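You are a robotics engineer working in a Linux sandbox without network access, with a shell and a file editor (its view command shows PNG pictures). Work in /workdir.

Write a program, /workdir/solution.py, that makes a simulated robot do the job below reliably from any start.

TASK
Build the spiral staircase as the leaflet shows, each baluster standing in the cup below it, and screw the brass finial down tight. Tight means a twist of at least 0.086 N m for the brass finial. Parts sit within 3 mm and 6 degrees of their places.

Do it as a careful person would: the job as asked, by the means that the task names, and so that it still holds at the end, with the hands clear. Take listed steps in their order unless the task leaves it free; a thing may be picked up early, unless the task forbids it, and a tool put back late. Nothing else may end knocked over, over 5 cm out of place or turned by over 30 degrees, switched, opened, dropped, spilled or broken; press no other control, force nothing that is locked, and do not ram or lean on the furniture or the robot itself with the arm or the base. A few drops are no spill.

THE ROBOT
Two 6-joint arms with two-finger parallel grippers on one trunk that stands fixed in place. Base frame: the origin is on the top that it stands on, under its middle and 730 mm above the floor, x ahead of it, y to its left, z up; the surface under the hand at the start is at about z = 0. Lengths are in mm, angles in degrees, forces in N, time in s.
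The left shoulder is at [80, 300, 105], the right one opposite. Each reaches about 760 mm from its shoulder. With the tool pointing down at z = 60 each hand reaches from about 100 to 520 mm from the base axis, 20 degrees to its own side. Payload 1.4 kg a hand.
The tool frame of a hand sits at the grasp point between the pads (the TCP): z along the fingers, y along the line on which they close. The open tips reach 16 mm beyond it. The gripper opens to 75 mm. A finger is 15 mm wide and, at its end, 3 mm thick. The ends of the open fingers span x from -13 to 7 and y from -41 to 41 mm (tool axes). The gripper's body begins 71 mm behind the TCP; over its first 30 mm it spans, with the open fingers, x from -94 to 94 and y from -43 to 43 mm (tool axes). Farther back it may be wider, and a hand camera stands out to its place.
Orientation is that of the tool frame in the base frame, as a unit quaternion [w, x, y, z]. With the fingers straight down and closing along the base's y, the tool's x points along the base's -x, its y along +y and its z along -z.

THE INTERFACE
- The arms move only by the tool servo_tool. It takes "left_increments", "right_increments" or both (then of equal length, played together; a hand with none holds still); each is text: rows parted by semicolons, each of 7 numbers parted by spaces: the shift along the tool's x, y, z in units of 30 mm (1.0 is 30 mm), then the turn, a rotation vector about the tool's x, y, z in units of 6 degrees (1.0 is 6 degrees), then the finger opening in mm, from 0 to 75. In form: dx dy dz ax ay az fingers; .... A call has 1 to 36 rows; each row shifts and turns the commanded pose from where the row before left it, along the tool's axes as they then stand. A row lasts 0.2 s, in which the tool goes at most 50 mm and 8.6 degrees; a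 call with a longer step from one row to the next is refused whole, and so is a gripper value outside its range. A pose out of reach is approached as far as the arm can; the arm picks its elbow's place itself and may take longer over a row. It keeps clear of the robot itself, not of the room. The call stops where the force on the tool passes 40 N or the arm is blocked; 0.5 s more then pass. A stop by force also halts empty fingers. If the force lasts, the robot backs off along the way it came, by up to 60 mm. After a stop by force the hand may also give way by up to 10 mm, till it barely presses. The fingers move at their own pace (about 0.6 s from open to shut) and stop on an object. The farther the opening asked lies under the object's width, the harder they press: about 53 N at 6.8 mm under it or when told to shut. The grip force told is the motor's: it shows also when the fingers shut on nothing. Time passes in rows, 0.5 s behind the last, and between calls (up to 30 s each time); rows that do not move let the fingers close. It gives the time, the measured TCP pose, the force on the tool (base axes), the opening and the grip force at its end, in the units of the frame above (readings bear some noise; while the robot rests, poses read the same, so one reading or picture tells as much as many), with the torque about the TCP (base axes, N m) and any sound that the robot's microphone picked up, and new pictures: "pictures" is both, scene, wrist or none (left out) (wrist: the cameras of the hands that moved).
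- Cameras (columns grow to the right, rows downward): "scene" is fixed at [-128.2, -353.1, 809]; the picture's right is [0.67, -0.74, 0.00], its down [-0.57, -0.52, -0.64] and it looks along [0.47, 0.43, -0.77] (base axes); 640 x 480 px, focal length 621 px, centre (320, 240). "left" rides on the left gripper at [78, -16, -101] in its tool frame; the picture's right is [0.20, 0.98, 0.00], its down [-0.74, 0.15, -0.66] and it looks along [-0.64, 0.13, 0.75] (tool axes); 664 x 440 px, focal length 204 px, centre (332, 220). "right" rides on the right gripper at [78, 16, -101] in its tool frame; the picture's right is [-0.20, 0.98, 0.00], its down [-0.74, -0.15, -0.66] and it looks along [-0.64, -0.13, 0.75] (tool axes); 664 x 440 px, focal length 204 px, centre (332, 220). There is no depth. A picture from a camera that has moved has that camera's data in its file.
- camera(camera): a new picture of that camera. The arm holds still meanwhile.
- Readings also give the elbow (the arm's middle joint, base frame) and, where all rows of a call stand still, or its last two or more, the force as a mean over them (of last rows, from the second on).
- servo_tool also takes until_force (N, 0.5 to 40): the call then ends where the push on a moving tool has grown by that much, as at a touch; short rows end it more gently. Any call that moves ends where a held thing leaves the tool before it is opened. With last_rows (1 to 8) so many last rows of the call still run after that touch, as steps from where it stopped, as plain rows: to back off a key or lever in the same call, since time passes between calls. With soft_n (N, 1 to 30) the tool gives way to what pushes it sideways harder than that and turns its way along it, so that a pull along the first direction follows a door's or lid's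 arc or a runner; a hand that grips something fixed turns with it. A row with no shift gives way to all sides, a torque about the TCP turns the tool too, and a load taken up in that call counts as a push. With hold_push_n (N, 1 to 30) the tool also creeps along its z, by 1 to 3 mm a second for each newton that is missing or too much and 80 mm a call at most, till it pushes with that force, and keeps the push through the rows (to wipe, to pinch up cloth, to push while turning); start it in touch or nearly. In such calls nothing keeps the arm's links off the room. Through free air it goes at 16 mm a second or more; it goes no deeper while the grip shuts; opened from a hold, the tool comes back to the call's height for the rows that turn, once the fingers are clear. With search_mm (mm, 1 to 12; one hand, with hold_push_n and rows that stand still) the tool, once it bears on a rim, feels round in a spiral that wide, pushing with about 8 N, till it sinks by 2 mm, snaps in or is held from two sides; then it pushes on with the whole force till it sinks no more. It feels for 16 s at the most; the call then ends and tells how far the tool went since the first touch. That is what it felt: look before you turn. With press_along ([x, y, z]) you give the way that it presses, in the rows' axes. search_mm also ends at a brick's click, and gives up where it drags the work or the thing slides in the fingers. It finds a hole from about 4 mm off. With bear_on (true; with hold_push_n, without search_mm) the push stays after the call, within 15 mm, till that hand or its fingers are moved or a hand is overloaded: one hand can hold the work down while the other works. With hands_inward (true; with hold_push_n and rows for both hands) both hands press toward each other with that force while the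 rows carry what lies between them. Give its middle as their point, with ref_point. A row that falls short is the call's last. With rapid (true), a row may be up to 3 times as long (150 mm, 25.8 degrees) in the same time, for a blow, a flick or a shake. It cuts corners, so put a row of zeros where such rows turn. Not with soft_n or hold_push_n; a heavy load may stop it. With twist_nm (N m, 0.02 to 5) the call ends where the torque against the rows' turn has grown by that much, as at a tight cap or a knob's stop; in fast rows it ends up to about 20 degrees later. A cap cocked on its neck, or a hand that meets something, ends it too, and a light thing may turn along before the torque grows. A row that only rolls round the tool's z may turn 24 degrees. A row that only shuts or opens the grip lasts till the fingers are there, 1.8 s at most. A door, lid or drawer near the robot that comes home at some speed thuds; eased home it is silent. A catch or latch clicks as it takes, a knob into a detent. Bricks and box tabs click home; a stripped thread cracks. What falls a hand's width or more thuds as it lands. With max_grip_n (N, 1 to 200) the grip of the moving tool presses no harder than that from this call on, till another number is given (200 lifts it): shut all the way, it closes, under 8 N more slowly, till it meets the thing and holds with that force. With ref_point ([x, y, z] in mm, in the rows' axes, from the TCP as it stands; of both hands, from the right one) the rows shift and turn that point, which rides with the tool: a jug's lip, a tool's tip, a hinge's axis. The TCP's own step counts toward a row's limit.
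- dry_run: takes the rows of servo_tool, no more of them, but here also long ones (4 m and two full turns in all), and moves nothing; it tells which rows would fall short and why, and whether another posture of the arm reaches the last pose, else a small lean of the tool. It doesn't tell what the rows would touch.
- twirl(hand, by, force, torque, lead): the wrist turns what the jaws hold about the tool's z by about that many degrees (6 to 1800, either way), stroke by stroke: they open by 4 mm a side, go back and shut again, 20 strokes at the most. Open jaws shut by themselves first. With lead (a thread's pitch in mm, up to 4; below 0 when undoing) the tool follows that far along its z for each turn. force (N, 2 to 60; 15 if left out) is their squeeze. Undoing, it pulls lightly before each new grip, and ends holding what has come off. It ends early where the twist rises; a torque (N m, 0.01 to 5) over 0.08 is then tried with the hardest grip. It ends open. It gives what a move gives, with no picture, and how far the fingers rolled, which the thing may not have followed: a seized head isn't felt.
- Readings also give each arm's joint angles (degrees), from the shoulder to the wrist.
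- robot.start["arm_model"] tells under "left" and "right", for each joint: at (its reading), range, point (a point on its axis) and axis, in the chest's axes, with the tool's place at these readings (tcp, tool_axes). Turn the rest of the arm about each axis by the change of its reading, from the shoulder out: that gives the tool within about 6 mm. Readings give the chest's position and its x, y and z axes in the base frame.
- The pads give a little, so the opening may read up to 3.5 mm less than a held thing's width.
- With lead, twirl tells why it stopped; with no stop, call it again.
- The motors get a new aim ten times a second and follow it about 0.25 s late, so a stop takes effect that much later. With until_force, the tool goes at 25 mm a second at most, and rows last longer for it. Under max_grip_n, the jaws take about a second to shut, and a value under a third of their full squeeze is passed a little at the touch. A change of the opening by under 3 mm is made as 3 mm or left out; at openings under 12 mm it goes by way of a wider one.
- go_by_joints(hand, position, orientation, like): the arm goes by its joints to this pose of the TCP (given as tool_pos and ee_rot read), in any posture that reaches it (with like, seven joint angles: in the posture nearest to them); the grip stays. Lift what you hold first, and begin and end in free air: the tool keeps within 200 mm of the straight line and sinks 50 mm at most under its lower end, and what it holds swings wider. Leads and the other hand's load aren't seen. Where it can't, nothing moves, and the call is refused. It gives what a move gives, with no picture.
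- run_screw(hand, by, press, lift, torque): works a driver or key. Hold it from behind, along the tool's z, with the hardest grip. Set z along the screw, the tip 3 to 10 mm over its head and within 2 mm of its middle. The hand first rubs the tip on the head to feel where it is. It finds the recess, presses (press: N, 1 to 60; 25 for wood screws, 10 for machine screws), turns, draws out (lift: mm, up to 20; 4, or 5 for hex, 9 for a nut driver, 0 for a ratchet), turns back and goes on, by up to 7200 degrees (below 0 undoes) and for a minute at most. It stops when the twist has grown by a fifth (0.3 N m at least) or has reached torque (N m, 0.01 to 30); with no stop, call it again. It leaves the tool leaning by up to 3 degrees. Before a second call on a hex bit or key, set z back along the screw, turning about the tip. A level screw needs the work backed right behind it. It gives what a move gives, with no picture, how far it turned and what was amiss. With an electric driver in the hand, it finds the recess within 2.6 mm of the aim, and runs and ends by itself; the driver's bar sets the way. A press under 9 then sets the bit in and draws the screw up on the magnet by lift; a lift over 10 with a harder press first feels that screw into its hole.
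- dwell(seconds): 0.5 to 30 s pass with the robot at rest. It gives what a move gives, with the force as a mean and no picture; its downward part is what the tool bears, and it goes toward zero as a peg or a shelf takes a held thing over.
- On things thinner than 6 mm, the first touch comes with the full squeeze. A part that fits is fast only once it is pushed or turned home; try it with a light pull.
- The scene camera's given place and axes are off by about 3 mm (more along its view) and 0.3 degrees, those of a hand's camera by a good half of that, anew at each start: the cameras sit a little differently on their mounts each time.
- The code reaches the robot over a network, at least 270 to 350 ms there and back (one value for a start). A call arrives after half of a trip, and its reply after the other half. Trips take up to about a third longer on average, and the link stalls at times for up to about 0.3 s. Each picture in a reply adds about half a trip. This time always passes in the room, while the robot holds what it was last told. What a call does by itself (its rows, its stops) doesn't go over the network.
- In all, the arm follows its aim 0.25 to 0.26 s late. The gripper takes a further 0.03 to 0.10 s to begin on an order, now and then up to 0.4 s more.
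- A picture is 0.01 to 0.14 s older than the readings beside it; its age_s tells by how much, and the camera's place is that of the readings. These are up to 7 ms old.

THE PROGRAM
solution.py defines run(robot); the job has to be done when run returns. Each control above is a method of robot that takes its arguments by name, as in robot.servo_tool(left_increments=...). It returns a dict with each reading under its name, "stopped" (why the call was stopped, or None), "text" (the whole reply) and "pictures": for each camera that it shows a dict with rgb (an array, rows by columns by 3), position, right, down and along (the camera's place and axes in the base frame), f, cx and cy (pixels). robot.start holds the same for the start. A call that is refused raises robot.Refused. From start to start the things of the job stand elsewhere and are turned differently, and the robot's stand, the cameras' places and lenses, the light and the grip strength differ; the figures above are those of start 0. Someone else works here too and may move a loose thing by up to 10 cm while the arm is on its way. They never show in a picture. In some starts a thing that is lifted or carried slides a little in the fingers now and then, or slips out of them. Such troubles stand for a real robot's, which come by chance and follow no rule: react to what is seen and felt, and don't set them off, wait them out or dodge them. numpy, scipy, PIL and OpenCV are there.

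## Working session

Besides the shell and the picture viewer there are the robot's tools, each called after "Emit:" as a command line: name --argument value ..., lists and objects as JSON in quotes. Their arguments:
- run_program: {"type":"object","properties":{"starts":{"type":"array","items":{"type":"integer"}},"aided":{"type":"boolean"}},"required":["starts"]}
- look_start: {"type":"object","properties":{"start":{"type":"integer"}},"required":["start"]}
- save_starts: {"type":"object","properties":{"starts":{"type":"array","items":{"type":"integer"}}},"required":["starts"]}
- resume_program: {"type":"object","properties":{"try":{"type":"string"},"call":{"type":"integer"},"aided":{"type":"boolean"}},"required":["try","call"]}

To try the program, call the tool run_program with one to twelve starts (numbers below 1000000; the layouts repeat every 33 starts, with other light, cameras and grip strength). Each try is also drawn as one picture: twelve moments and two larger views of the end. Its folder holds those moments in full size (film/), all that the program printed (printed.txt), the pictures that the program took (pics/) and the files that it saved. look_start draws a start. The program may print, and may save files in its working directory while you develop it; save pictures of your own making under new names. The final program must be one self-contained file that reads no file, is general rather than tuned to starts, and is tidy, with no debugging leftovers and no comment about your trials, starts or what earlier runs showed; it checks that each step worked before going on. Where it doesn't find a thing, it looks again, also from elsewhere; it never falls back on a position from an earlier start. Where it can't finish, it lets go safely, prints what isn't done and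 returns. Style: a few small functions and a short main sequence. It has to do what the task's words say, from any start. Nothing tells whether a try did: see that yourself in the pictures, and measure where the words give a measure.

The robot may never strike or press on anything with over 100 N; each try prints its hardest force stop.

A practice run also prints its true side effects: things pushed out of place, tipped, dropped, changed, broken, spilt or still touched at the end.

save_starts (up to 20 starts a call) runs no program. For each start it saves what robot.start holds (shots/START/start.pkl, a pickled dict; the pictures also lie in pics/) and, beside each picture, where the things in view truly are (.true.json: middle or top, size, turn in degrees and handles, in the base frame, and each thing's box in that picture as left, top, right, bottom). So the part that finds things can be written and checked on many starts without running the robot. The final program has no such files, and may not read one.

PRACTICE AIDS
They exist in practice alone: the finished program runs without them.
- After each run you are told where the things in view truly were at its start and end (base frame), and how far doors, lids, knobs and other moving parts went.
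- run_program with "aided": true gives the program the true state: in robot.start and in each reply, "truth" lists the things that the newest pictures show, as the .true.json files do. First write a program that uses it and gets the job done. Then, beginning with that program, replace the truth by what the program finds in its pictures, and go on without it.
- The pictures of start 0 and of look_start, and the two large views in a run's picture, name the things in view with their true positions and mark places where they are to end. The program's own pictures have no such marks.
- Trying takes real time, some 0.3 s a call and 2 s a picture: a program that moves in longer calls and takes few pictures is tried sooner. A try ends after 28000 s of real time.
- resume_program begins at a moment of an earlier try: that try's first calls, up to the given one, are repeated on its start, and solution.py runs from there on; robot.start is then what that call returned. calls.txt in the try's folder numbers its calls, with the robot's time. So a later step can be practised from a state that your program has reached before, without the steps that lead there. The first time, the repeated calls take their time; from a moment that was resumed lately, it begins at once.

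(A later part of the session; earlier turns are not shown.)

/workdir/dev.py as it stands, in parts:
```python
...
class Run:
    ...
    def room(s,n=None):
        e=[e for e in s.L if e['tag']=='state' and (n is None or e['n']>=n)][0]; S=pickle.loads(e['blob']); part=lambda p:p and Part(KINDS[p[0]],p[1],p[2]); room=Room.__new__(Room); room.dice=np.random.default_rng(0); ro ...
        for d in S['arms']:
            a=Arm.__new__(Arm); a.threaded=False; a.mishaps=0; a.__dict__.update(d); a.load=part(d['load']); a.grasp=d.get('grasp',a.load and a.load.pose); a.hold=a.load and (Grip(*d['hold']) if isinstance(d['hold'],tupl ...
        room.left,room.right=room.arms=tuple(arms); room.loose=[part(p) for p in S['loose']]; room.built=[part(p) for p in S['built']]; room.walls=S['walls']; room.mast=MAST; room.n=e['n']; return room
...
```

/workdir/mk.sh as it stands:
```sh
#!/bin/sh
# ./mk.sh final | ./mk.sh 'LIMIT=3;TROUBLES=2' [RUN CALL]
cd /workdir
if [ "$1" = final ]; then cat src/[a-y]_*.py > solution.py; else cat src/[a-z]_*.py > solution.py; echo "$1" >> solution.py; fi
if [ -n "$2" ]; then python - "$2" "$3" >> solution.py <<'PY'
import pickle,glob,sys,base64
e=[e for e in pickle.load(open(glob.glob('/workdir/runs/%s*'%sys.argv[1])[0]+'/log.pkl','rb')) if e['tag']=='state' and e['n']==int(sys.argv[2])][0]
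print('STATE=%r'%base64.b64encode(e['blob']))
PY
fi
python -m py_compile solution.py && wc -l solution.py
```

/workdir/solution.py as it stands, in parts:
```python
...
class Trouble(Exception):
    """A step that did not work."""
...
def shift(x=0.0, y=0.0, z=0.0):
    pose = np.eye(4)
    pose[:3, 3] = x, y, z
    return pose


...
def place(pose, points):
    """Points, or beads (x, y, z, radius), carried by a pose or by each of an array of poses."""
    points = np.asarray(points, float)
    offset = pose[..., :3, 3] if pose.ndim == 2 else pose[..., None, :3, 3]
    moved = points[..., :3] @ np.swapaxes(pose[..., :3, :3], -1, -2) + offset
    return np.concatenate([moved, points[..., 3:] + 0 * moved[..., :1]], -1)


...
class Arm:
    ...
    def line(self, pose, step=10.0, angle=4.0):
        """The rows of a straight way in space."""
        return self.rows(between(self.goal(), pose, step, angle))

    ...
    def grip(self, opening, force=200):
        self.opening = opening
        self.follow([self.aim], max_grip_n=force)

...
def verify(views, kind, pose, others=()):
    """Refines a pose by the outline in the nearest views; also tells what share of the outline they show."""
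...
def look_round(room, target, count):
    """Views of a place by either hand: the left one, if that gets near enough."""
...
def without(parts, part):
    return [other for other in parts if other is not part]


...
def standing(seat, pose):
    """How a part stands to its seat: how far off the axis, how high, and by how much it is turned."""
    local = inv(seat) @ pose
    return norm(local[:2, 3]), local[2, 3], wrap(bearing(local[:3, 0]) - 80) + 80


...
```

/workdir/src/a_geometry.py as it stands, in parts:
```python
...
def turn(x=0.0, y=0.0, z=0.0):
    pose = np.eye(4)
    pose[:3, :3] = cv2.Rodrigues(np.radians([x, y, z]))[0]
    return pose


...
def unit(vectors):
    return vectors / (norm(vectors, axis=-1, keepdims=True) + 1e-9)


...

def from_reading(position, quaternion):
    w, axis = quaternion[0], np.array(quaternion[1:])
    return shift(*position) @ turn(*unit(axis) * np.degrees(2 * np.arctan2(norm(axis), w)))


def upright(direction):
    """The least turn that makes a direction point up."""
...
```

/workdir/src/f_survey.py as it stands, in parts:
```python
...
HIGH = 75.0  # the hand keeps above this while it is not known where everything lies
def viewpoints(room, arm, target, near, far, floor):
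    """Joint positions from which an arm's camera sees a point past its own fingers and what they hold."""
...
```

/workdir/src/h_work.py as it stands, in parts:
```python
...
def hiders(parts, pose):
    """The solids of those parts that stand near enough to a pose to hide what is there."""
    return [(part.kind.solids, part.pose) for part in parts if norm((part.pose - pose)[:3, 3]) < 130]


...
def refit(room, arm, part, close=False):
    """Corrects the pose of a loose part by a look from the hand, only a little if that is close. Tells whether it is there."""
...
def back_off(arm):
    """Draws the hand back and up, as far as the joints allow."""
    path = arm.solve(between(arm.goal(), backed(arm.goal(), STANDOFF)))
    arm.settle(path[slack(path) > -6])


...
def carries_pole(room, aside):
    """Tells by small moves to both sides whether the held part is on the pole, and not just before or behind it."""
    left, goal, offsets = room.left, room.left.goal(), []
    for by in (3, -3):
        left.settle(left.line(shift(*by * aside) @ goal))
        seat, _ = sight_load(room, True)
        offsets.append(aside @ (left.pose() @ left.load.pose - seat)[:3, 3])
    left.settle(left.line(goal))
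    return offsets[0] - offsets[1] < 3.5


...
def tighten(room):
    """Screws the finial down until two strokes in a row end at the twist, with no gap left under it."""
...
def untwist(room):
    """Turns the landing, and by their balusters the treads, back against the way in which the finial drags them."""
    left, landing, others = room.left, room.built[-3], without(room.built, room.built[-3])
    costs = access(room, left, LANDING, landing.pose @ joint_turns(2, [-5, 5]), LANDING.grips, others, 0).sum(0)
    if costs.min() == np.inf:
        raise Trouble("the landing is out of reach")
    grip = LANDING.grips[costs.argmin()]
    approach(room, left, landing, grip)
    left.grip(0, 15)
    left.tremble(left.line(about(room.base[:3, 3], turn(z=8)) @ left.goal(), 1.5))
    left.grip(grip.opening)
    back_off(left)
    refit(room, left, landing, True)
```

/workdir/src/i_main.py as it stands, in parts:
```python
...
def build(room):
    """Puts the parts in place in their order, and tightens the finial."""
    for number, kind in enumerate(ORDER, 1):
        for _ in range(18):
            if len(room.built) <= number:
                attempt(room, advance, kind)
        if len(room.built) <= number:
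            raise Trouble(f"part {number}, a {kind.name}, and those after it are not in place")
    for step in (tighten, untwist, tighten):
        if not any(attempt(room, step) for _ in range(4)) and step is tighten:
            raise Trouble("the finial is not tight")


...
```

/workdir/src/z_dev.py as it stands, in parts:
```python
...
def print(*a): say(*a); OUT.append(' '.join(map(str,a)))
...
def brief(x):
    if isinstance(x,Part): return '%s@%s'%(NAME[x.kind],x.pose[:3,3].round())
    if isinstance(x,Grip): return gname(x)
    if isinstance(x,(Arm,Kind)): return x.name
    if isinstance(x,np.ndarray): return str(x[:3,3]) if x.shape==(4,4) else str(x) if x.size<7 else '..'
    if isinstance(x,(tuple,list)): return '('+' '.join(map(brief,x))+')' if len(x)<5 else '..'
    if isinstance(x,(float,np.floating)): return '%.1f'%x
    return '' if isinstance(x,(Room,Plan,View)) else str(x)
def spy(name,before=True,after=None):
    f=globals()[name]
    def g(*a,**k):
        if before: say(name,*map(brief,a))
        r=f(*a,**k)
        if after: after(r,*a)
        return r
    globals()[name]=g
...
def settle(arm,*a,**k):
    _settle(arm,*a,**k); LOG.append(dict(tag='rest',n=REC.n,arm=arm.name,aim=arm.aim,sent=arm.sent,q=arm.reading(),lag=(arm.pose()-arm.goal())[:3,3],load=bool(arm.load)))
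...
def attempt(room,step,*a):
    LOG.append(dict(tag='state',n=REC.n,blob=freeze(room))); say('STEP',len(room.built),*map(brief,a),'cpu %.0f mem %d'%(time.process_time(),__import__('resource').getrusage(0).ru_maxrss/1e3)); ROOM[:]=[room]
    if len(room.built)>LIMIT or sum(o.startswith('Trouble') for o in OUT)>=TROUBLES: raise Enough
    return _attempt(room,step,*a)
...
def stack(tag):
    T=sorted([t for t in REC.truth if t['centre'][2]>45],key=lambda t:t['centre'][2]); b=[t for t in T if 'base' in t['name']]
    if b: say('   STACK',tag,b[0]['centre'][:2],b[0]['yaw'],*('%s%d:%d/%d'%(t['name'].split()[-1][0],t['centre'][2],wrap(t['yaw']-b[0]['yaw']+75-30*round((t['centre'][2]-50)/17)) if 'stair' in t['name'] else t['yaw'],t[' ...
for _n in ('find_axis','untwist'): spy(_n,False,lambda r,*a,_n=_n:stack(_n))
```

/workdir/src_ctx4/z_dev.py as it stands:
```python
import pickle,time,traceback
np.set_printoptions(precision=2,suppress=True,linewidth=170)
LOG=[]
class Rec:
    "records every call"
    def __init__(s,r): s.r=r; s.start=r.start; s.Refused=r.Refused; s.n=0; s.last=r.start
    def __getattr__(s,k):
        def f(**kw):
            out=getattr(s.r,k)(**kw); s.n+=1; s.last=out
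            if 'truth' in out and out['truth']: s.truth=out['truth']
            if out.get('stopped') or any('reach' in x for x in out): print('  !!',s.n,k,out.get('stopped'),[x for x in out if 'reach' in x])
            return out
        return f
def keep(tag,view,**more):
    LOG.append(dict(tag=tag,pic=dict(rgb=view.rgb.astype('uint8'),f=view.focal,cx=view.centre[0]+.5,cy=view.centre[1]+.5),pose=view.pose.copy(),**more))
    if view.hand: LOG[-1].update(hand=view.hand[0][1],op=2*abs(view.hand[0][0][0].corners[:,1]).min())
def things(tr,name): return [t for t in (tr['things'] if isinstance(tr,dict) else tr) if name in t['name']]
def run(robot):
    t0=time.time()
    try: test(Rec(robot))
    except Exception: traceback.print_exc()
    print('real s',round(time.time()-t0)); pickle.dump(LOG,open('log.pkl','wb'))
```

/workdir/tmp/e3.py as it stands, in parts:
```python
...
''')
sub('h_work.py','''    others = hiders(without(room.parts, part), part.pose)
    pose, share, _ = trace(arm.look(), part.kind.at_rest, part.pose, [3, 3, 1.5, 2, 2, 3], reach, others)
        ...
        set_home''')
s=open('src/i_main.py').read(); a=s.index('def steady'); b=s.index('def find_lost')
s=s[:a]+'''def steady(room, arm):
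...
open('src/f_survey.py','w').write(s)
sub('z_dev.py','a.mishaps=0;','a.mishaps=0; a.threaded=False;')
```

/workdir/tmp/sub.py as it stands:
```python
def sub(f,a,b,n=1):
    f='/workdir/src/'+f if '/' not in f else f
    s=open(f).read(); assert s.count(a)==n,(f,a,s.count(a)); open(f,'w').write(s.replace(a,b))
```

```bash
cd /workdir && cat > tmp/e1.py <<'EOF'
exec(open('/workdir/tmp/sub.py').read())
sub('h_work.py',"    for by in (3, -3):\n        left.settle(left.line(shift(*by * aside)","    for by in (4, -4):\n        left.settle(left.line(shift(*by * aside)")
sub('h_work.py','''    left.grip(grip.opening)
    back_off(left)
    refit(room, left, landing, True)
''','''    left.grip(grip.opening)
    back_off(left)
    refit(room, left, landing, True)


def inspect(room):
    """Looks from all round whether the parts stand in their places. Gives by how much the landing is turned."""
    views, turned = look_round(room, place(room.base, (0, 0, 70)), 5), 0
    for part in room.built[1:-2]:
        pose, share = verify(views, part.kind, part.pose, hiders(without(room.built, part), part.pose))
        off, height, turned = standing(part.pose, pose)
        if share and (share < part.kind.share or max(off, abs(height)) > 5 or (abs(turned) > 9 and not part.kind.round)):
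            raise Trouble(f"a {part.kind.name} does not show in its place")
    return turned


def finish(room):
    """Tightens the finial, and sees that this has not dragged the steps round."""
    tighten(room)
    if inspect(room) < -3.5:
        untwist(room)
        tighten(room)
''')
sub('i_main.py','''    for step in (tighten, untwist, tighten):
        if not any(attempt(room, step) for _ in range(4)) and step is tighten:
            raise Trouble("the finial is not tight")
''','''    if not any(attempt(room, finish) for _ in range(5)):
        raise Trouble("the finial is not tight, or a part is out of its place")
''')
sub('z_dev.py',"for _n in ('find_axis','untwist'): spy(_n,False,lambda r,*a,_n=_n:stack(_n))","for _n in ('find_axis','untwist','inspect'): spy(_n,False,lambda r,*a,_n=_n:stack(_n+' '+brief(r)))")
EOF
python tmp/e1.py && ./mk.sh final && python - <<'EOF'
import ast,re,collections
s=open('/workdir/solution.py').read(); t=ast.parse(s)
names=collections.Counter(re.findall(r'[A-Za-z_]\w*',s))
for n in ast.walk(t):
    if isinstance(n,(ast.FunctionDef,ast.ClassDef)) and names[n.name]<2: print('unused',n.name)
    if isinstance(n,ast.Assign):
        for x in ast.walk(n):
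            if isinstance(x,ast.Name) and isinstance(x.ctx,ast.Store) and names[x.id]<2: print('unused var',x.id)
            if isinstance(x,ast.Attribute) and isinstance(x.ctx,ast.Store) and names[x.attr]<2: print('unused attr',x.attr)
for f in ast.walk(t):
    if isinstance(f,ast.FunctionDef):
        st={x.id for x in ast.walk(f) if isinstance(x,ast.Name) and isinstance(x.ctx,ast.Store)}|{a.arg for a in f.args.args}
        ld={x.id for x in ast.walk(f) if isinstance(x,ast.Name) and isinstance(x.ctx,ast.Load)}
        if st-ld-{'_','self'}: print(f.name,st-ld-{'_'})
L=[len(l) for l in s.split('\n')]; print(max(L),sum(l>120 for l in L),sum(l>130 for l in L),len(L))
print(sorted([(f.end_lineno-f.lineno,f.name) for f in ast.walk(t) if isinstance(f,ast.FunctionDef)])[-12:])
EOF
```

```text
2012 solution.py
unused from_reading
138 57 20 2013
[(18, 'follow'), (18, 'stroke'), (19, 'align'), (20, 'gaps'), (20, 'study'), (20, 'survey'), (22, 'thread'), (23, 'route'), (23, 'take'), (24, 'fuse'), (25, 'lower'), (28, 'advance')]
```

```bash
cd /workdir && grep -l from_reading tmp/*.py dev.py | head; cat > tmp/e1.py <<'EOF'
exec(open('/workdir/tmp/sub.py').read())
sub('a_geometry.py','''def from_reading(position, quaternion):
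    w, axis = quaternion[0], np.array(quaternion[1:])
    return shift(*position) @ turn(*unit(axis) * np.degrees(2 * np.arctan2(norm(axis), w)))


''','')
EOF
python tmp/e1.py; cat tmp/fake.py | cut -c1-250; cp -r src bak/src_044; ./mk.sh 'LIMIT=99;TROUBLES=12'
```

```text
tmp/bundle.py
tmp/cal.py
tmp/fake.py
# smoke test of the survey's motions with an ideal robot and frozen pictures
import os,sys; os.chdir('/workdir/tmp'); exec(open('/workdir/solution.py').read())
class Fake:
    class Refused(Exception): pass
    def __init__(s,n): s.start=pickle.load(open(f'/workdir/shots/{n}/start.pkl','rb')); s.r=dict(s.start); s.P={}
    def setp(s,h,P):
        side=1 if h=='left' else -1; s.P[h]=P; q=inverse(side,P); s.r=dict(s.r); s.r[h+'_joint angles']=list(np.insert(q,2,0))
    def go_by_joints(s,hand,position,orientation): s.setp(hand,from_reading(position,orientation)); return s.r
    def servo_tool(s,**k):
        for h in ('left','right'):
            if h+'_increments' in k:
                P=s.P[h]
                for row in k[h+'_increments'].split(';'):
                    v=np.array(row.split(),float); assert norm(v[:3])*30<=50 and norm(v[3:6])*6<=8.6,v; P=P@shift(*v[:3]*30)@turn(*v[3:6]*6)
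                s.setp(h,P); s.r[h+'_opening']=v[6]
        s.r['stopped']=None; return s.r
    def camera(s,camera): return s.r
    def dwell(s,seconds): return s.r
run(Fake(int(sys.argv[1]))); builtins.print(open('log.txt').read())
2120 solution.py
```

```bash
cd /workdir && export OMP_NUM_THREADS=1 && sed -i '2a def from_reading(position, quaternion):\n    w, axis = quaternion[0], np.array(quaternion[1:])\n    return shift(*position) @ turn(*unit(axis) * np.degrees(2 * np.arctan2(norm(axis), w)))' tmp/fake.py && python tmp/fake.py 0 2>&1 | tail -5 | cut -c1-200
cat > tmp/s56.py <<'EOF'
import sys; sys.argv=sys.argv[:1]
exec(open('tmp/plan.py').read())
# offline: inspect() on recorded views, and whether viewpoints exist round a finished staircase
R=Run('042_start0'); room=R.room(1280); print(len(room.built))
for arm in room.arms: print(arm.name,len(viewpoints(room,arm,place(room.base,(0,0,70)),170,400,HIGH)))
room=R.room(793); V=R.views(room,776,793); look_round=lambda *a:V; room.built+= [room.built[-1]]*(12-len(room.built)); print([p.kind.name for p in room.built[1:-2]])
try: print(inspect(room))
except Trouble as t: print(t)
EOF
python tmp/s56.py
```

```text
built None real 5 troubles 0 ['Not done: the left camera does not make out the base.']
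  38     0 study  left .. 10
 102     0 Not done: the left camera does not make out the base.

12
left 96
right 4
['newel post', 'tread', 'tread', 'tread', 'tread', 'tread', 'tread', 'tread', 'landing']
1.2710059427665357
```

Emit:
run_program --starts '[52,53,57,58,35,37,38,40,42,44,47,54]' --aided true

```text
start 52: the program ran to its end; ended at 3014 s after 1028 calls; force stops 0; side effects: none; picture: runs/044_start52/film.png
truly, at the start (base frame, mm): tiled stair base middle [408.0, 125.0, 109.0], turned -81.0 degrees; stair tread middle [146.0, 104.0, 35.0], turned -74.0 degrees; stair tread middle [260.0, -135.0, 40.0], turned 98.0 degrees; stair tread middle [348.0, -20.0, 40.0], turned -21.0 degrees; stair tread middle [362.0, -129.0, 42.0], turned -90.0 degrees; stair tread middle [454.0, -32.0, 42.0], turned -90.0 degrees; stair tread middle [483.0, -140.0, 39.0], turned 72.0 degrees; stair tread middle [253.0, 353.0, 35.0], turned -177.0 degrees; stair landing middle [428.0, 283.0, 35.0], turned 176.0 degrees; pole sleeve middle [242.0, 120.0, 33.0], turned -90.0 degrees; newel post middle [242.0, 70.0, 39.0], turned -90.0 degrees; brass finial middle [237.0, 27.0, 10.0], turned 110.0 degrees; glazed side panel middle [433.0, -294.0, 45.0], turned -90.0 degrees; glazed side panel middle [471.0, -294.0, 45.0], turned -90.0 degrees; glazed roof panel middle [352.0, -282.0, 9.0], turned -90.0 degrees; glazed roof panel middle [260.0, -282.0, 9.0], turned -90.0 degrees
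truly, at the end (base frame, mm): tiled stair base middle [408.0, 126.0, 109.0], turned -82.0 degrees; stair tread middle [426.0, 102.0, 101.0], turned -65.0 degrees; stair tread middle [412.0, 96.0, 84.0], turned -95.0 degrees; stair tread middle [438.0, 130.0, 135.0], turned -5.0 degrees; stair tread middle [384.0, 108.0, 51.0], turned -157.0 degrees; stair tread middle [396.0, 98.0, 67.0], turned -126.0 degrees; stair tread middle [436.0, 114.0, 118.0], turned -34.0 degrees; stair tread middle [432.0, 144.0, 152.0], turned 25.0 degrees; stair landing middle [408.0, 162.0, 169.0], turned 54.0 degrees; pole sleeve middle [408.0, 126.0, 178.0], turned -170.0 degrees; newel post middle [348.0, 136.0, 48.0], turned -118.0 degrees; brass finial middle [408.0, 126.0, 223.0], turned 141.0 degrees; glazed roof panel middle [260.0, -282.0, 9.0], turned -90.0 degrees; cactus house footing middle [320.0, -490.0, 56.0], turned -90.0 degrees; glazed roof panel middle [352.0, -282.0, 9.0], turned -90.0 degrees; glazed side panel middle [433.0, -294.0, 45.0], turned -90.0 degrees
built 11 real 4684 troubles 0 ['The staircase is built and the finial is tight.']

start 53: the program ran to its end; ended at 2607 s after 922 calls; force stops 0; side effects: none; picture: runs/044_start53/film.png
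truly, at the start (base frame, mm): tiled stair base middle [389.0, 128.0, 109.0], turned -93.0 degrees; stair tread middle [214.0, 21.0, 37.0], turned 5.0 degrees; stair tread middle [262.0, -101.0, 41.0], turned -7.0 degrees; stair tread middle [109.0, 181.0, 35.0], turned 42.0 degrees; stair tread middle [364.0, -146.0, 40.0], turned -88.0 degrees; stair tread middle [454.0, -32.0, 42.0], turned -90.0 degrees; stair tread middle [484.0, -141.0, 39.0], turned 50.0 degrees; stair tread middle [278.0, 338.0, 37.0], turned -114.0 degrees; stair landing middle [448.0, 294.0, 34.0], turned -48.0 degrees; pole sleeve middle [242.0, 120.0, 33.0], turned -90.0 degrees; newel post middle [242.0, 70.0, 39.0], turned -90.0 degrees; brass finial middle [165.0, 260.0, 9.0], turned 5.0 degrees; glazed side panel middle [433.0, -294.0, 45.0], turned -90.0 degrees; glazed side panel middle [471.0, -294.0, 45.0], turned -90.0 degrees; glazed roof panel middle [352.0, -282.0, 9.0], turned -90.0 degrees; glazed roof panel middle [260.0, -282.0, 9.0], turned -90.0 degrees
truly, at the end (base frame, mm): tiled stair base middle [390.0, 129.0, 109.0], turned -93.0 degrees; stair tread middle [403.0, 102.0, 101.0], turned -76.0 degrees; stair tread middle [415.0, 112.0, 118.0], turned -46.0 degrees; stair tread middle [417.0, 142.0, 152.0], turned 13.0 degrees; stair tread middle [387.0, 99.0, 84.0], turned -107.0 degrees; stair tread middle [363.0, 116.0, 51.0], turned -168.0 degrees; stair tread middle [420.0, 126.0, 135.0], turned -17.0 degrees; stair tread middle [373.0, 104.0, 67.0], turned -137.0 degrees; stair landing middle [397.0, 164.0, 169.0], turned 42.0 degrees; pole sleeve middle [389.0, 129.0, 178.0], turned -145.0 degrees; newel post middle [333.0, 150.0, 48.0], turned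 -11.0 degrees; brass finial middle [390.0, 129.0, 223.0], turned 132.0 degrees; glazed roof panel middle [260.0, -282.0, 9.0], turned -90.0 degrees; cactus house footing middle [320.0, -490.0, 56.0], turned -90.0 degrees; glazed roof panel middle [352.0, -282.0, 9.0], turned -90.0 degrees; glazed side panel middle [433.0, -294.0, 45.0], turned -90.0 degrees
built 11 real 4348 troubles 1 ['The staircase is built and the finial is tight.']

start 57: the program ran to its end; ended at 2709 s after 928 calls; force stops 0; side effects: none; picture: runs/044_start57/film.png
truly, at the start (base frame, mm): tiled stair base middle [354.0, 100.0, 109.0], turned -89.0 degrees; stair tread middle [259.0, -46.0, 40.0], turned 175.0 degrees; stair tread middle [82.0, -100.0, 35.0], turned 49.0 degrees; stair tread middle [362.0, -32.0, 42.0], turned -90.0 degrees; stair tread middle [144.0, 83.0, 35.0], turned -58.0 degrees; stair tread middle [454.0, -32.0, 42.0], turned -90.0 degrees; stair tread middle [454.0, -129.0, 42.0], turned -90.0 degrees; stair tread middle [227.0, 336.0, 37.0], turned 50.0 degrees; stair landing middle [445.0, 333.0, 33.0], turned -87.0 degrees; pole sleeve middle [242.0, 120.0, 33.0], turned -90.0 degrees; newel post middle [242.0, 70.0, 39.0], turned -90.0 degrees; brass finial middle [141.0, 162.0, 9.0], turned 82.0 degrees; glazed side panel middle [433.0, -294.0, 45.0], turned -90.0 degrees; glazed side panel middle [471.0, -294.0, 45.0], turned -90.0 degrees; glazed roof panel middle [352.0, -282.0, 9.0], turned -90.0 degrees; glazed roof panel middle [260.0, -282.0, 9.0], turned -90.0 degrees
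truly, at the end (base frame, mm): tiled stair base middle [354.0, 101.0, 109.0], turned -90.0 degrees; stair tread middle [354.0, 72.0, 84.0], turned -103.0 degrees; stair tread middle [384.0, 101.0, 135.0], turned -13.0 degrees; stair tread middle [369.0, 76.0, 101.0], turned -72.0 degrees; stair tread middle [380.0, 86.0, 118.0], turned -43.0 degrees; stair tread middle [328.0, 87.0, 51.0], turned -165.0 degrees; stair tread middle [338.0, 76.0, 67.0], turned -134.0 degrees; stair tread middle [381.0, 116.0, 152.0], turned 16.0 degrees; stair landing middle [360.0, 137.0, 169.0], turned 46.0 degrees; pole sleeve middle [354.0, 102.0, 178.0], turned 171.0 degrees; newel post middle [296.0, 120.0, 48.0], turned 145.0 degrees; brass finial middle [354.0, 101.0, 223.0], turned 124.0 degrees; glazed roof panel middle [260.0, -282.0, 9.0], turned -90.0 degrees; cactus house footing middle [320.0, -490.0, 56.0], turned -90.0 degrees; glazed roof panel middle [352.0, -282.0, 9.0], turned -90.0 degrees; glazed side panel middle [433.0, -294.0, 45.0], turned -90.0 degrees
built 11 real 4459 troubles 1 ['The staircase is built and the finial is tight.']

start 58: the program ran to its end; ended at 1780 s after 575 calls; force stops 0; side effects: none; picture: runs/044_start58/film.png
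truly, at the start (base frame, mm): tiled stair base middle [357.0, 325.0, 109.0], turned 180.0 degrees; stair tread middle [155.0, 149.0, 35.0], turned -163.0 degrees; stair tread middle [270.0, 71.0, 42.0], turned -90.0 degrees; stair tread middle [362.0, 168.0, 42.0], turned -90.0 degrees; stair tread middle [149.0, 386.0, 35.0], turned -162.0 degrees; stair tread middle [454.0, 168.0, 42.0], turned -90.0 degrees; stair tread middle [530.0, 18.0, 35.0], turned 101.0 degrees; stair tread middle [294.0, 582.0, 35.0], turned 164.0 degrees; stair landing middle [456.0, 517.0, 33.0], turned -121.0 degrees; pole sleeve middle [242.0, 320.0, 33.0], turned -90.0 degrees; newel post middle [242.0, 270.0, 39.0], turned -90.0 degrees; brass finial middle [340.0, 76.0, 14.0], turned -4.0 degrees; crested ridge middle [445.0, -290.0, 21.0], turned -90.0 degrees; cactus house footing middle [320.0, -290.0, 56.0], turned -90.0 degrees; door gable middle [435.0, -454.0, 74.0], turned 0.0 degrees; glazed side panel middle [433.0, -94.0, 45.0], turned -90.0 degrees
truly, at the end (base frame, mm): tiled stair base middle [357.0, 325.0, 109.0], turned 180.0 degrees; stair tread middle [155.0, 149.0, 35.0], turned -163.0 degrees; stair tread middle [270.0, 71.0, 42.0], turned -90.0 degrees; stair tread middle [362.0, 168.0, 42.0], turned -90.0 degrees; stair tread middle [149.0, 386.0, 35.0], turned -162.0 degrees; stair tread middle [454.0, 168.0, 42.0], turned -90.0 degrees; stair tread middle [530.0, 18.0, 35.0], turned 101.0 degrees; stair tread middle [294.0, 582.0, 35.0], turned 164.0 degrees; pole sleeve middle [242.0, 320.0, 33.0], turned -90.0 degrees; newel post middle [125.0, 521.0, 4.0], turned -111.0 degrees; brass finial middle [340.0, 76.0, 14.0], turned -4.0 degrees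; blue cactus planter middle [243.0, -431.0, 17.0], turned -87.0 degrees; potting bench middle [312.0, -475.0, 22.0], turned -90.0 degrees; cactus house footing middle [320.0, -290.0, 56.0], turned -90.0 degrees; door gable middle [435.0, -454.0, 74.0], turned 0.0 degrees; crested ridge middle [445.0, -290.0, 21.0], turned -90.0 degrees
built 0 real 2436 troubles 5 ['Not done: part 1, a newel post, and those after it are not in place.']

start 35: the program ran to its end; ended at 1668 s after 534 calls; force stops 0; side effects: none; picture: runs/044_start35/film.png
truly, at the start (base frame, mm): tiled stair base middle [359.0, 420.0, 109.0], turned -83.0 degrees; stair tread middle [222.0, 257.0, 38.0], turned -122.0 degrees; stair tread middle [97.0, 486.0, 35.0], turned 105.0 degrees; stair tread middle [362.0, 268.0, 42.0], turned -90.0 degrees; stair tread middle [324.0, 153.0, 40.0], turned -90.0 degrees; stair tread middle [454.0, 268.0, 42.0], turned -90.0 degrees; stair tread middle [603.0, 175.0, 35.0], turned 31.0 degrees; stair tread middle [181.0, 683.0, 35.0], turned -69.0 degrees; stair landing middle [397.0, 666.0, 33.0], turned 122.0 degrees; pole sleeve middle [242.0, 420.0, 33.0], turned -90.0 degrees; newel post middle [242.0, 370.0, 39.0], turned -90.0 degrees; brass finial middle [203.0, 581.0, 9.0], turned 21.0 degrees; door gable middle [435.0, -354.0, 74.0], turned 0.0 degrees; potting bench middle [312.0, -375.0, 22.0], turned -90.0 degrees; crested ridge middle [445.0, -190.0, 21.0], turned -90.0 degrees; cactus house footing middle [320.0, -190.0, 56.0], turned -90.0 degrees
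truly, at the end (base frame, mm): tiled stair base middle [359.0, 420.0, 109.0], turned -83.0 degrees; stair tread middle [222.0, 257.0, 38.0], turned -122.0 degrees; stair tread middle [97.0, 486.0, 35.0], turned 105.0 degrees; stair tread middle [362.0, 268.0, 42.0], turned -90.0 degrees; stair tread middle [324.0, 153.0, 40.0], turned -90.0 degrees; stair tread middle [454.0, 268.0, 42.0], turned -90.0 degrees; stair tread middle [603.0, 175.0, 35.0], turned 31.0 degrees; stair tread middle [181.0, 683.0, 35.0], turned -69.0 degrees; stair landing middle [397.0, 666.0, 33.0], turned 122.0 degrees; newel post middle [131.0, 85.0, 4.0], turned 171.0 degrees; brass finial middle [203.0, 581.0, 9.0], turned 21.0 degrees; potting bench middle [312.0, -375.0, 22.0], turned -90.0 degrees; blue cactus planter middle [243.0, -331.0, 17.0], turned -87.0 degrees; door gable middle [435.0, -354.0, 74.0], turned 0.0 degrees; cactus house footing middle [320.0, -190.0, 56.0], turned -90.0 degrees; crested ridge middle [445.0, -190.0, 21.0], turned -90.0 degrees
built 0 real 2147 troubles 0 ['Not done: part 1, a newel post, and those after it are not in place.']

start 37: the program ran to its end; ended at 2579 s after 908 calls; force stops 0; side effects: none; picture: runs/044_start37/film.png
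truly, at the start (base frame, mm): tiled stair base middle [354.0, 216.0, 109.0], turned -97.0 degrees; stair tread middle [170.0, 255.0, 35.0], turned -81.0 degrees; stair tread middle [171.0, 152.0, 35.0], turned -61.0 degrees; stair tread middle [362.0, 68.0, 42.0], turned -90.0 degrees; stair tread middle [362.0, -29.0, 42.0], turned -90.0 degrees; stair tread middle [454.0, 68.0, 42.0], turned -90.0 degrees; stair tread middle [515.0, -44.0, 37.0], turned 36.0 degrees; stair tread middle [156.0, 414.0, 35.0], turned -133.0 degrees; stair landing middle [429.0, 437.0, 35.0], turned 106.0 degrees; pole sleeve middle [242.0, 220.0, 33.0], turned -90.0 degrees; newel post middle [242.0, 170.0, 39.0], turned -90.0 degrees; brass finial middle [482.0, 155.0, 9.0], turned 27.0 degrees; glazed side panel middle [433.0, -194.0, 45.0], turned -90.0 degrees; glazed side panel middle [471.0, -194.0, 45.0], turned -90.0 degrees; crested ridge middle [445.0, -390.0, 21.0], turned -90.0 degrees; cactus house footing middle [320.0, -390.0, 56.0], turned -90.0 degrees
truly, at the end (base frame, mm): tiled stair base middle [354.0, 216.0, 109.0], turned -98.0 degrees; stair tread middle [377.0, 198.0, 118.0], turned -50.0 degrees; stair tread middle [365.0, 188.0, 101.0], turned -81.0 degrees; stair tread middle [325.0, 206.0, 51.0], turned -173.0 degrees; stair tread middle [349.0, 186.0, 84.0], turned -111.0 degrees; stair tread middle [335.0, 193.0, 67.0], turned -142.0 degrees; stair tread middle [382.0, 227.0, 152.0], turned 9.0 degrees; stair tread middle [383.0, 212.0, 135.0], turned -21.0 degrees; stair landing middle [364.0, 251.0, 170.0], turned 38.0 degrees; pole sleeve middle [353.0, 216.0, 178.0], turned -168.0 degrees; newel post middle [299.0, 242.0, 48.0], turned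 -48.0 degrees; brass finial middle [354.0, 216.0, 223.0], turned 170.0 degrees; cactus house footing middle [320.0, -390.0, 56.0], turned -90.0 degrees; blue cactus planter middle [243.0, -531.0, 17.0], turned -87.0 degrees; glazed roof panel middle [260.0, -182.0, 9.0], turned -90.0 degrees; potting bench middle [312.0, -575.0, 22.0], turned -90.0 degrees
built 11 real 4565 troubles 0 ['The staircase is built and the finial is tight.']

start 38: the program ran to its end; ended at 2969 s after 1017 calls; force stops 0; side effects: none; picture: runs/044_start38/film.png
truly, at the start (base frame, mm): tiled stair base middle [400.0, 507.0, 109.0], turned -88.0 degrees; stair tread middle [127.0, 424.0, 35.0], turned -124.0 degrees; stair tread middle [210.0, 266.0, 37.0], turned -166.0 degrees; stair tread middle [362.0, 368.0, 42.0], turned -90.0 degrees; stair tread middle [362.0, 271.0, 42.0], turned -90.0 degrees; stair tread middle [318.0, 727.0, 37.0], turned 103.0 degrees; stair tread middle [575.0, 228.0, 35.0], turned -178.0 degrees; stair tread middle [164.0, 551.0, 35.0], turned -112.0 degrees; stair landing middle [451.0, 679.0, 33.0], turned 16.0 degrees; pole sleeve middle [242.0, 520.0, 33.0], turned -90.0 degrees; newel post middle [242.0, 470.0, 39.0], turned -90.0 degrees; brass finial middle [133.0, 670.0, 9.0], turned -153.0 degrees; potting bench middle [312.0, -275.0, 22.0], turned -90.0 degrees; door gable middle [435.0, -254.0, 74.0], turned 0.0 degrees; blue cactus planter middle [243.0, -231.0, 17.0], turned -87.0 degrees; glazed side panel middle [433.0, 106.0, 45.0], turned -90.0 degrees
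truly, at the end (base frame, mm): tiled stair base middle [399.0, 507.0, 109.0], turned -89.0 degrees; stair tread middle [425.0, 492.0, 118.0], turned -41.0 degrees; stair tread middle [429.0, 507.0, 135.0], turned -12.0 degrees; stair tread middle [384.0, 481.0, 68.0], turned -133.0 degrees; stair tread middle [373.0, 492.0, 51.0], turned -163.0 degrees; stair tread middle [414.0, 481.0, 101.0], turned -72.0 degrees; stair tread middle [425.0, 522.0, 152.0], turned 18.0 degrees; stair tread middle [399.0, 477.0, 84.0], turned -102.0 degrees; stair landing middle [403.0, 543.0, 169.0], turned 47.0 degrees; pole sleeve middle [399.0, 507.0, 178.0], turned -46.0 degrees; newel post middle [341.0, 524.0, 48.0], turned -174.0 degrees; brass finial middle [399.0, 507.0, 223.0], turned -117.0 degrees; potting bench middle [312.0, -275.0, 22.0], turned -90.0 degrees; blue cactus planter middle [243.0, -231.0, 17.0], turned -87.0 degrees; door gable middle [435.0, -254.0, 74.0], turned 0.0 degrees; glazed roof panel middle [260.0, 118.0, 9.0], turned -90.0 degrees
built 11 real 4523 troubles 2 ['The staircase is built and the finial is tight.']

start 40: the program ran to its end; ended at 3468 s after 1202 calls; force stops 0; side effects: none; picture: runs/044_start40/film.png
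truly, at the start (base frame, mm): tiled stair base middle [396.0, 115.0, 109.0], turned -91.0 degrees; stair tread middle [225.0, 12.0, 36.0], turned -1.0 degrees; stair tread middle [136.0, 125.0, 35.0], turned 115.0 degrees; stair tread middle [362.0, -32.0, 42.0], turned -90.0 degrees; stair tread middle [240.0, -137.0, 38.0], turned 95.0 degrees; stair tread middle [454.0, -32.0, 42.0], turned -90.0 degrees; stair tread middle [463.0, -123.0, 40.0], turned 41.0 degrees; stair tread middle [224.0, 306.0, 40.0], turned -74.0 degrees; stair landing middle [438.0, 273.0, 33.0], turned 155.0 degrees; pole sleeve middle [242.0, 120.0, 33.0], turned -90.0 degrees; newel post middle [242.0, 70.0, 39.0], turned -90.0 degrees; brass finial middle [322.0, 278.0, 14.0], turned 153.0 degrees; glazed side panel middle [433.0, -294.0, 45.0], turned -90.0 degrees; glazed side panel middle [471.0, -294.0, 45.0], turned -90.0 degrees; glazed roof panel middle [352.0, -282.0, 9.0], turned -90.0 degrees; glazed roof panel middle [260.0, -282.0, 9.0], turned -90.0 degrees
truly, at the end (base frame, mm): tiled stair base middle [395.0, 115.0, 109.0], turned -91.0 degrees; stair tread middle [421.0, 99.0, 118.0], turned -44.0 degrees; stair tread middle [394.0, 85.0, 84.0], turned -105.0 degrees; stair tread middle [369.0, 101.0, 51.0], turned -166.0 degrees; stair tread middle [410.0, 88.0, 101.0], turned -74.0 degrees; stair tread middle [379.0, 89.0, 67.0], turned -135.0 degrees; stair tread middle [426.0, 114.0, 135.0], turned -14.0 degrees; stair tread middle [422.0, 129.0, 152.0], turned 15.0 degrees; stair landing middle [402.0, 151.0, 169.0], turned 44.0 degrees; pole sleeve middle [395.0, 115.0, 178.0], turned -148.0 degrees; newel post middle [338.0, 135.0, 48.0], turned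 -122.0 degrees; brass finial middle [395.0, 115.0, 223.0], turned 180.0 degrees; glazed roof panel middle [260.0, -282.0, 9.0], turned -90.0 degrees; cactus house footing middle [320.0, -490.0, 56.0], turned -90.0 degrees; glazed roof panel middle [352.0, -282.0, 9.0], turned -90.0 degrees; glazed side panel middle [433.0, -294.0, 45.0], turned -90.0 degrees
built 11 real 4880 troubles 5 ['The staircase is built and the finial is tight.']

start 42: the program ran to its end; ended at 2669 s after 902 calls; force stops 0; side effects: none; picture: runs/044_start42/film.png
truly, at the start (base frame, mm): tiled stair base middle [376.0, 112.0, 109.0], turned -98.0 degrees; stair tread middle [270.0, -32.0, 42.0], turned -90.0 degrees; stair tread middle [171.0, 71.0, 35.0], turned 7.0 degrees; stair tread middle [362.0, -32.0, 42.0], turned -90.0 degrees; stair tread middle [376.0, -147.0, 42.0], turned 2.0 degrees; stair tread middle [454.0, -32.0, 42.0], turned -90.0 degrees; stair tread middle [585.0, -184.0, 35.0], turned -156.0 degrees; stair tread middle [153.0, 190.0, 35.0], turned 116.0 degrees; stair landing middle [235.0, 326.0, 39.0], turned -179.0 degrees; pole sleeve middle [242.0, 120.0, 33.0], turned -90.0 degrees; newel post middle [242.0, 70.0, 39.0], turned -90.0 degrees; brass finial middle [161.0, -18.0, 9.0], turned 116.0 degrees; glazed side panel middle [433.0, -294.0, 45.0], turned -90.0 degrees; glazed side panel middle [471.0, -294.0, 45.0], turned -90.0 degrees; glazed roof panel middle [352.0, -282.0, 9.0], turned -90.0 degrees; glazed roof panel middle [260.0, -282.0, 9.0], turned -90.0 degrees
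truly, at the end (base frame, mm): tiled stair base middle [376.0, 113.0, 109.0], turned -98.0 degrees; stair tread middle [348.0, 103.0, 51.0], turned -173.0 degrees; stair tread middle [387.0, 85.0, 101.0], turned -81.0 degrees; stair tread middle [357.0, 90.0, 67.0], turned -142.0 degrees; stair tread middle [399.0, 95.0, 118.0], turned -50.0 degrees; stair tread middle [371.0, 83.0, 84.0], turned -111.0 degrees; stair tread middle [404.0, 124.0, 152.0], turned 9.0 degrees; stair tread middle [406.0, 109.0, 135.0], turned -21.0 degrees; stair landing middle [386.0, 148.0, 169.0], turned 38.0 degrees; pole sleeve middle [375.0, 114.0, 178.0], turned -173.0 degrees; newel post middle [321.0, 140.0, 48.0], turned -17.0 degrees; brass finial middle [376.0, 113.0, 223.0], turned 148.0 degrees; glazed roof panel middle [260.0, -282.0, 9.0], turned -90.0 degrees; glazed roof panel middle [352.0, -282.0, 9.0], turned -90.0 degrees; cactus house footing middle [320.0, -490.0, 56.0], turned -90.0 degrees; glazed side panel middle [433.0, -294.0, 45.0], turned -90.0 degrees
built 11 real 4315 troubles 1 ['The staircase is built and the finial is tight.']

start 44: the program ran to its end; ended at 2660 s after 898 calls; force stops 0; side effects: none; picture: runs/044_start44/film.png
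truly, at the start (base frame, mm): tiled stair base middle [398.0, 123.0, 109.0], turned -69.0 degrees; stair tread middle [168.0, 41.0, 35.0], turned -21.0 degrees; stair tread middle [270.0, -129.0, 42.0], turned -90.0 degrees; stair tread middle [362.0, -32.0, 42.0], turned -90.0 degrees; stair tread middle [362.0, -129.0, 42.0], turned -90.0 degrees; stair tread middle [614.0, -154.0, 35.0], turned -126.0 degrees; stair tread middle [454.0, -129.0, 42.0], turned -90.0 degrees; stair tread middle [143.0, 173.0, 35.0], turned 131.0 degrees; stair landing middle [437.0, 294.0, 33.0], turned 130.0 degrees; pole sleeve middle [242.0, 120.0, 33.0], turned -90.0 degrees; newel post middle [242.0, 70.0, 39.0], turned -90.0 degrees; brass finial middle [309.0, 257.0, 14.0], turned 95.0 degrees; glazed side panel middle [433.0, -294.0, 45.0], turned -90.0 degrees; glazed side panel middle [471.0, -294.0, 45.0], turned -90.0 degrees; glazed roof panel middle [352.0, -282.0, 9.0], turned -90.0 degrees; glazed roof panel middle [260.0, -282.0, 9.0], turned -90.0 degrees
truly, at the end (base frame, mm): tiled stair base middle [398.0, 125.0, 109.0], turned -69.0 degrees; stair tread middle [427.0, 120.0, 118.0], turned -21.0 degrees; stair tread middle [378.0, 102.0, 51.0], turned -144.0 degrees; stair tread middle [421.0, 106.0, 101.0], turned -52.0 degrees; stair tread middle [392.0, 95.0, 68.0], turned -113.0 degrees; stair tread middle [417.0, 148.0, 152.0], turned 37.0 degrees; stair tread middle [408.0, 96.0, 84.0], turned -83.0 degrees; stair tread middle [426.0, 135.0, 135.0], turned 8.0 degrees; stair landing middle [390.0, 160.0, 169.0], turned 67.0 degrees; pole sleeve middle [398.0, 125.0, 178.0], turned -97.0 degrees; newel post middle [337.0, 121.0, 48.0], turned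 -98.0 degrees; brass finial middle [398.0, 125.0, 223.0], turned 127.0 degrees; glazed roof panel middle [260.0, -282.0, 9.0], turned -90.0 degrees; cactus house footing middle [320.0, -490.0, 56.0], turned -90.0 degrees; glazed roof panel middle [352.0, -282.0, 9.0], turned -90.0 degrees; glazed side panel middle [433.0, -294.0, 45.0], turned -90.0 degrees
built 11 real 4525 troubles 0 ['The staircase is built and the finial is tight.']

start 47: the program ran to its end; ended at 2504 s after 854 calls; force stops 0; side effects: none; picture: runs/044_start47/film.png
truly, at the start (base frame, mm): tiled stair base middle [389.0, 121.0, 109.0], turned -90.0 degrees; stair tread middle [270.0, -32.0, 42.0], turned -90.0 degrees; stair tread middle [270.0, -129.0, 42.0], turned -90.0 degrees; stair tread middle [99.0, -85.0, 35.0], turned 3.0 degrees; stair tread middle [362.0, -129.0, 42.0], turned -90.0 degrees; stair tread middle [379.0, -36.0, 40.0], turned 157.0 degrees; stair tread middle [469.0, -140.0, 41.0], turned 29.0 degrees; stair tread middle [169.0, 199.0, 35.0], turned -30.0 degrees; stair landing middle [280.0, 277.0, 38.0], turned 111.0 degrees; pole sleeve middle [242.0, 120.0, 33.0], turned -90.0 degrees; newel post middle [242.0, 70.0, 39.0], turned -90.0 degrees; brass finial middle [188.0, -19.0, 9.0], turned -161.0 degrees; glazed side panel middle [433.0, -294.0, 45.0], turned -90.0 degrees; glazed side panel middle [471.0, -294.0, 45.0], turned -90.0 degrees; glazed roof panel middle [352.0, -282.0, 9.0], turned -90.0 degrees; glazed roof panel middle [260.0, -282.0, 9.0], turned -90.0 degrees
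truly, at the end (base frame, mm): tiled stair base middle [389.0, 122.0, 109.0], turned -90.0 degrees; stair tread middle [388.0, 92.0, 84.0], turned -104.0 degrees; stair tread middle [362.0, 108.0, 51.0], turned -165.0 degrees; stair tread middle [414.0, 107.0, 118.0], turned -43.0 degrees; stair tread middle [373.0, 96.0, 67.0], turned -135.0 degrees; stair tread middle [415.0, 136.0, 152.0], turned 16.0 degrees; stair tread middle [419.0, 121.0, 135.0], turned -14.0 degrees; stair tread middle [403.0, 96.0, 101.0], turned -73.0 degrees; stair landing middle [395.0, 158.0, 169.0], turned 45.0 degrees; pole sleeve middle [389.0, 122.0, 178.0], turned -108.0 degrees; newel post middle [331.0, 141.0, 48.0], turned 145.0 degrees; brass finial middle [389.0, 122.0, 223.0], turned 98.0 degrees; glazed roof panel middle [260.0, -282.0, 9.0], turned -90.0 degrees; cactus house footing middle [320.0, -490.0, 56.0], turned -90.0 degrees; glazed roof panel middle [352.0, -282.0, 9.0], turned -90.0 degrees; glazed side panel middle [433.0, -294.0, 45.0], turned -90.0 degrees
built 11 real 4270 troubles 1 ['The staircase is built and the finial is tight.']

start 54: the program ran to its end; ended at 5107 s after 1786 calls; force stops 1, the hardest at 41 N; side effects: none; picture: runs/044_start54/film.png
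truly, at the start (base frame, mm): tiled stair base middle [393.0, 122.0, 109.0], turned -103.0 degrees; stair tread middle [270.0, -32.0, 42.0], turned -90.0 degrees; stair tread middle [287.0, -140.0, 42.0], turned -179.0 degrees; stair tread middle [597.0, -146.0, 35.0], turned 158.0 degrees; stair tread middle [134.0, -123.0, 35.0], turned 97.0 degrees; stair tread middle [149.0, 70.0, 35.0], turned 165.0 degrees; stair tread middle [399.0, -136.0, 42.0], turned 156.0 degrees; stair tread middle [229.0, 333.0, 36.0], turned -32.0 degrees; stair landing middle [416.0, 283.0, 36.0], turned -83.0 degrees; pole sleeve middle [242.0, 120.0, 33.0], turned -90.0 degrees; newel post middle [242.0, 70.0, 39.0], turned -90.0 degrees; brass finial middle [168.0, 189.0, 9.0], turned 124.0 degrees; glazed side panel middle [433.0, -294.0, 45.0], turned -90.0 degrees; glazed side panel middle [471.0, -294.0, 45.0], turned -90.0 degrees; glazed roof panel middle [352.0, -282.0, 9.0], turned -90.0 degrees; glazed roof panel middle [260.0, -282.0, 9.0], turned -90.0 degrees
truly, at the end (base frame, mm): tiled stair base middle [392.0, 123.0, 109.0], turned -103.0 degrees; stair tread middle [385.0, 94.0, 84.0], turned -116.0 degrees; stair tread middle [372.0, 102.0, 67.0], turned -147.0 degrees; stair tread middle [422.0, 131.0, 152.0], turned 3.0 degrees; stair tread middle [414.0, 102.0, 118.0], turned -56.0 degrees; stair tread middle [401.0, 95.0, 101.0], turned -85.0 degrees; stair tread middle [422.0, 116.0, 135.0], turned -26.0 degrees; stair tread middle [363.0, 115.0, 51.0], turned -178.0 degrees; stair landing middle [406.0, 157.0, 169.0], turned 33.0 degrees; pole sleeve middle [392.0, 123.0, 178.0], turned -156.0 degrees; newel post middle [340.0, 154.0, 48.0],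 turned -22.0 degrees; brass finial middle [392.0, 123.0, 223.0], turned -10.0 degrees; glazed roof panel middle [260.0, -282.0, 9.0], turned -90.0 degrees; cactus house footing middle [320.0, -490.0, 56.0], turned -90.0 degrees; glazed roof panel middle [352.0, -282.0, 9.0], turned -90.0 degrees; glazed side panel middle [433.0, -294.0, 45.0], turned -90.0 degrees
built 11 real 6645 troubles 11 ['The staircase is built and the finial is tight.']
```

```bash
cd /workdir && grep -E "STEP|Trouble|restage|put_down|set_aside|take|took|thread|Not done|search|relocate" runs/044_start35/log.txt | cut -c1-150 | head -90
```

```text
 107   316 STEP 1 newel post cpu 55 mem 202
 107   316 take  left newel@[242. 370.   3.] ~0/40 False
 118   353    took hand[0.  0.1 1.1][ 0.1 -0.3  0. ] w6.8 Ln0.00 Ln0.80 Ln0.81 Ln0.89
 118   353 STEP 1 newel post cpu 56 mem 237
 118   353 set_aside  left
 118   353 put_down  left [93.  80.   4.3]
 126   382 STEP 1 newel post cpu 58 mem 237
 128   390 restage  left newel@[92. 77.  4.] b0/90 [136.4 116.4   4.3]
 128   390 take  left newel@[92. 77.  4.] b0/90
 144   439    took hand[4.8 0.1 0.8][-0.2  1.9  0.1] w6.7 Ln1.00
 144   439 put_down  left [136.4 116.4   4.3]
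 151   462 STEP 1 newel post cpu 62 mem 237
 153   471 restage  left newel@[137. 118.   4.] b0/90 [136.4 116.4   4.3]
 153   471 take  left newel@[137. 118.   4.] b0/90
 169   520    took hand[ 4.7  0.2 -0.7][-0.   0.6  0.1] w6.7 Ln0.98
 169   520 put_down  left [136.4 116.4   4.3]
 176   540 STEP 1 newel post cpu 65 mem 237
 178   550 restage  left newel@[137. 118.   4.] b0/90 [136.4 116.4   4.3]
 178   550 take  left newel@[137. 118.   4.] b0/90
 194   598    took hand[ 4.8  0.3 -1.1][0.  0.8 0.1] w6.7 Ln0.98
 194   598 put_down  left [136.4 116.4   4.3]
 201   618 STEP 1 newel post cpu 69 mem 237
 203   628 restage  left newel@[129. 119.   4.] b0/90 [136.4 116.4   4.3]
 203   628 take  left newel@[129. 119.   4.] b0/90
 219   677    took hand[ 4.6  0.3 -0.7][0.1 0.8 0. ] w6.7 Ln0.98
 219   677 put_down  left [136.4 116.4   4.3]
 226   697 STEP 1 newel post cpu 72 mem 237
 228   706 restage  left newel@[136. 119.   4.] b0/90 [136.4 116.4   4.3]
 228   706 take  left newel@[136. 119.   4.] b0/90
 244   755    took hand[4.7 0.3 0.8][-0.   1.9  0.1] w6.7 Ln0.98
 244   755 put_down  left [136.4 116.4   4.3]
 252   779 STEP 1 newel post cpu 76 mem 237
 254   788 restage  left newel@[137. 117.   4.] b0/90 [136.4 116.4   4.3]
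 254   788 take  left newel@[137. 117.   4.] b0/90
 270   837    took hand[ 4.7  0.3 -0.6][-0.1  1.9  0.1] w6.7 Ln0.95
 270   837 put_down  left [136.4 116.4   4.3]
 277   857 STEP 1 newel post cpu 80 mem 238
 279   866 restage  left newel@[137. 119.   4.] b0/90 [136.4 116.4   4.3]
 279   866 take  left newel@[137. 119.   4.] b0/90
 296   918    took hand[ 4.7  0.3 -1.5][0.1 0.8 0.1] w6.7 Ln0.98
 296   918 put_down  left [136.4 116.4   4.3]
 303   939 STEP 1 newel post cpu 83 mem 238
 305   948 restage  left newel@[136. 118.   4.] b0/90 [136.4 116.4   4.3]
 305   948 take  left newel@[136. 118.   4.] b0/90
 321   997    took hand[ 4.7  0.3 -0.3][0.1 0.7 0. ] w6.7 Ln0.95
 321   997 put_down  left [136.4 116.4   4.3]
 328  1017 STEP 1 newel post cpu 87 mem 238
 330  1026 restage  left newel@[137. 119.   4.] b0/90 [136.4 116.4   4.3]
 330  1026 take  left newel@[137. 119.   4.] b0/90
 346  1074    took hand[ 4.8  0.3 -0.9][-0.   1.3  0.1] w6.7 Ln0.98
 346  1074 put_down  left [136.4 116.4   4.3]
 353  1095 STEP 1 newel post cpu 89 mem 238
 355  1104 restage  left newel@[136. 118.   4.] b0/90 [136.4 116.4   4.3]
 355  1104 take  left newel@[136. 118.   4.] b0/90
 371  1153    took hand[ 4.7  0.3 -0.9][-0.   1.6  0.1] w6.7 Ln0.95
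 371  1153 put_down  left [136.4 116.4   4.3]
 379  1177 STEP 1 newel post cpu 93 mem 238
 381  1186 restage  left newel@[137. 117.   4.] b0/90 [136.4 116.4   4.3]
 381  1186 take  left newel@[137. 117.   4.] b0/90
 397  1235    took hand[ 4.7  0.2 -0.7][0.  0.8 0.1] w6.8 Ln0.98
 397  1235 put_down  left [136.4 116.4   4.3]
 404  1255 STEP 1 newel post cpu 97 mem 238
 406  1264 restage  left newel@[136. 118.   4.] b0/90 [136.4 116.4   4.3]
 406  1264 take  left newel@[136. 118.   4.] b0/90
 423  1317    took hand[ 4.8  0.3 -0.9][0.  1.7 0.1] w6.7 Ln0.95
 423  1317 put_down  left [136.4 116.4   4.3]
 431  1341 STEP 1 newel post cpu 101 mem 238
 433  1351 restage  left newel@[137. 116.   4.] b0/90 [136.4 116.4   4.3]
 433  1351 take  left newel@[137. 116.   4.] b0/90
 449  1399    took hand[ 4.8  0.3 -0.9][-0.   1.6  0.1] w6.7 Ln0.95
 449  1399 put_down  left [136.4 116.4   4.3]
 457  1423 STEP 1 newel post cpu 104 mem 238
 459  1432 restage  left newel@[137. 117.   4.] b0/90 [136.4 116.4   4.3]
 459  1432 take  left newel@[137. 117.   4.] b0/90
 475  1481    took hand[ 4.7  0.3 -0.6][-0.1  1.6  0.1] w6.7 Ln0.98
 475  1481 put_down  left [136.4 116.4   4.3]
 482  1502 STEP 1 newel post cpu 108 mem 238
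 484  1511 restage  left newel@[136. 119.   4.] b0/90 [136.4 116.4   4.3]
 484  1511 take  left newel@[136. 119.   4.] b0/90
 500  1560    took hand[ 4.7  0.2 -1.2][-0.1  2.   0.1] w6.7 Ln0.98
 500  1560 put_down  left [136.4 116.4   4.3]
 507  1580 STEP 1 newel post cpu 111 mem 238
 509  1589 restage  left newel@[137. 119.   4.] b0/90 [136.4 116.4   4.3]
 509  1589 take  left newel@[137. 119.   4.] b0/90
 525  1638    took hand[4.7 0.3 0.1][0.2 0.7 0. ] w6.7 Ln0.95
 525  1638 put_down  left [136.4 116.4   4.3]
 532  1659 Not done: part 1, a newel post, and those after it are not in place.
```

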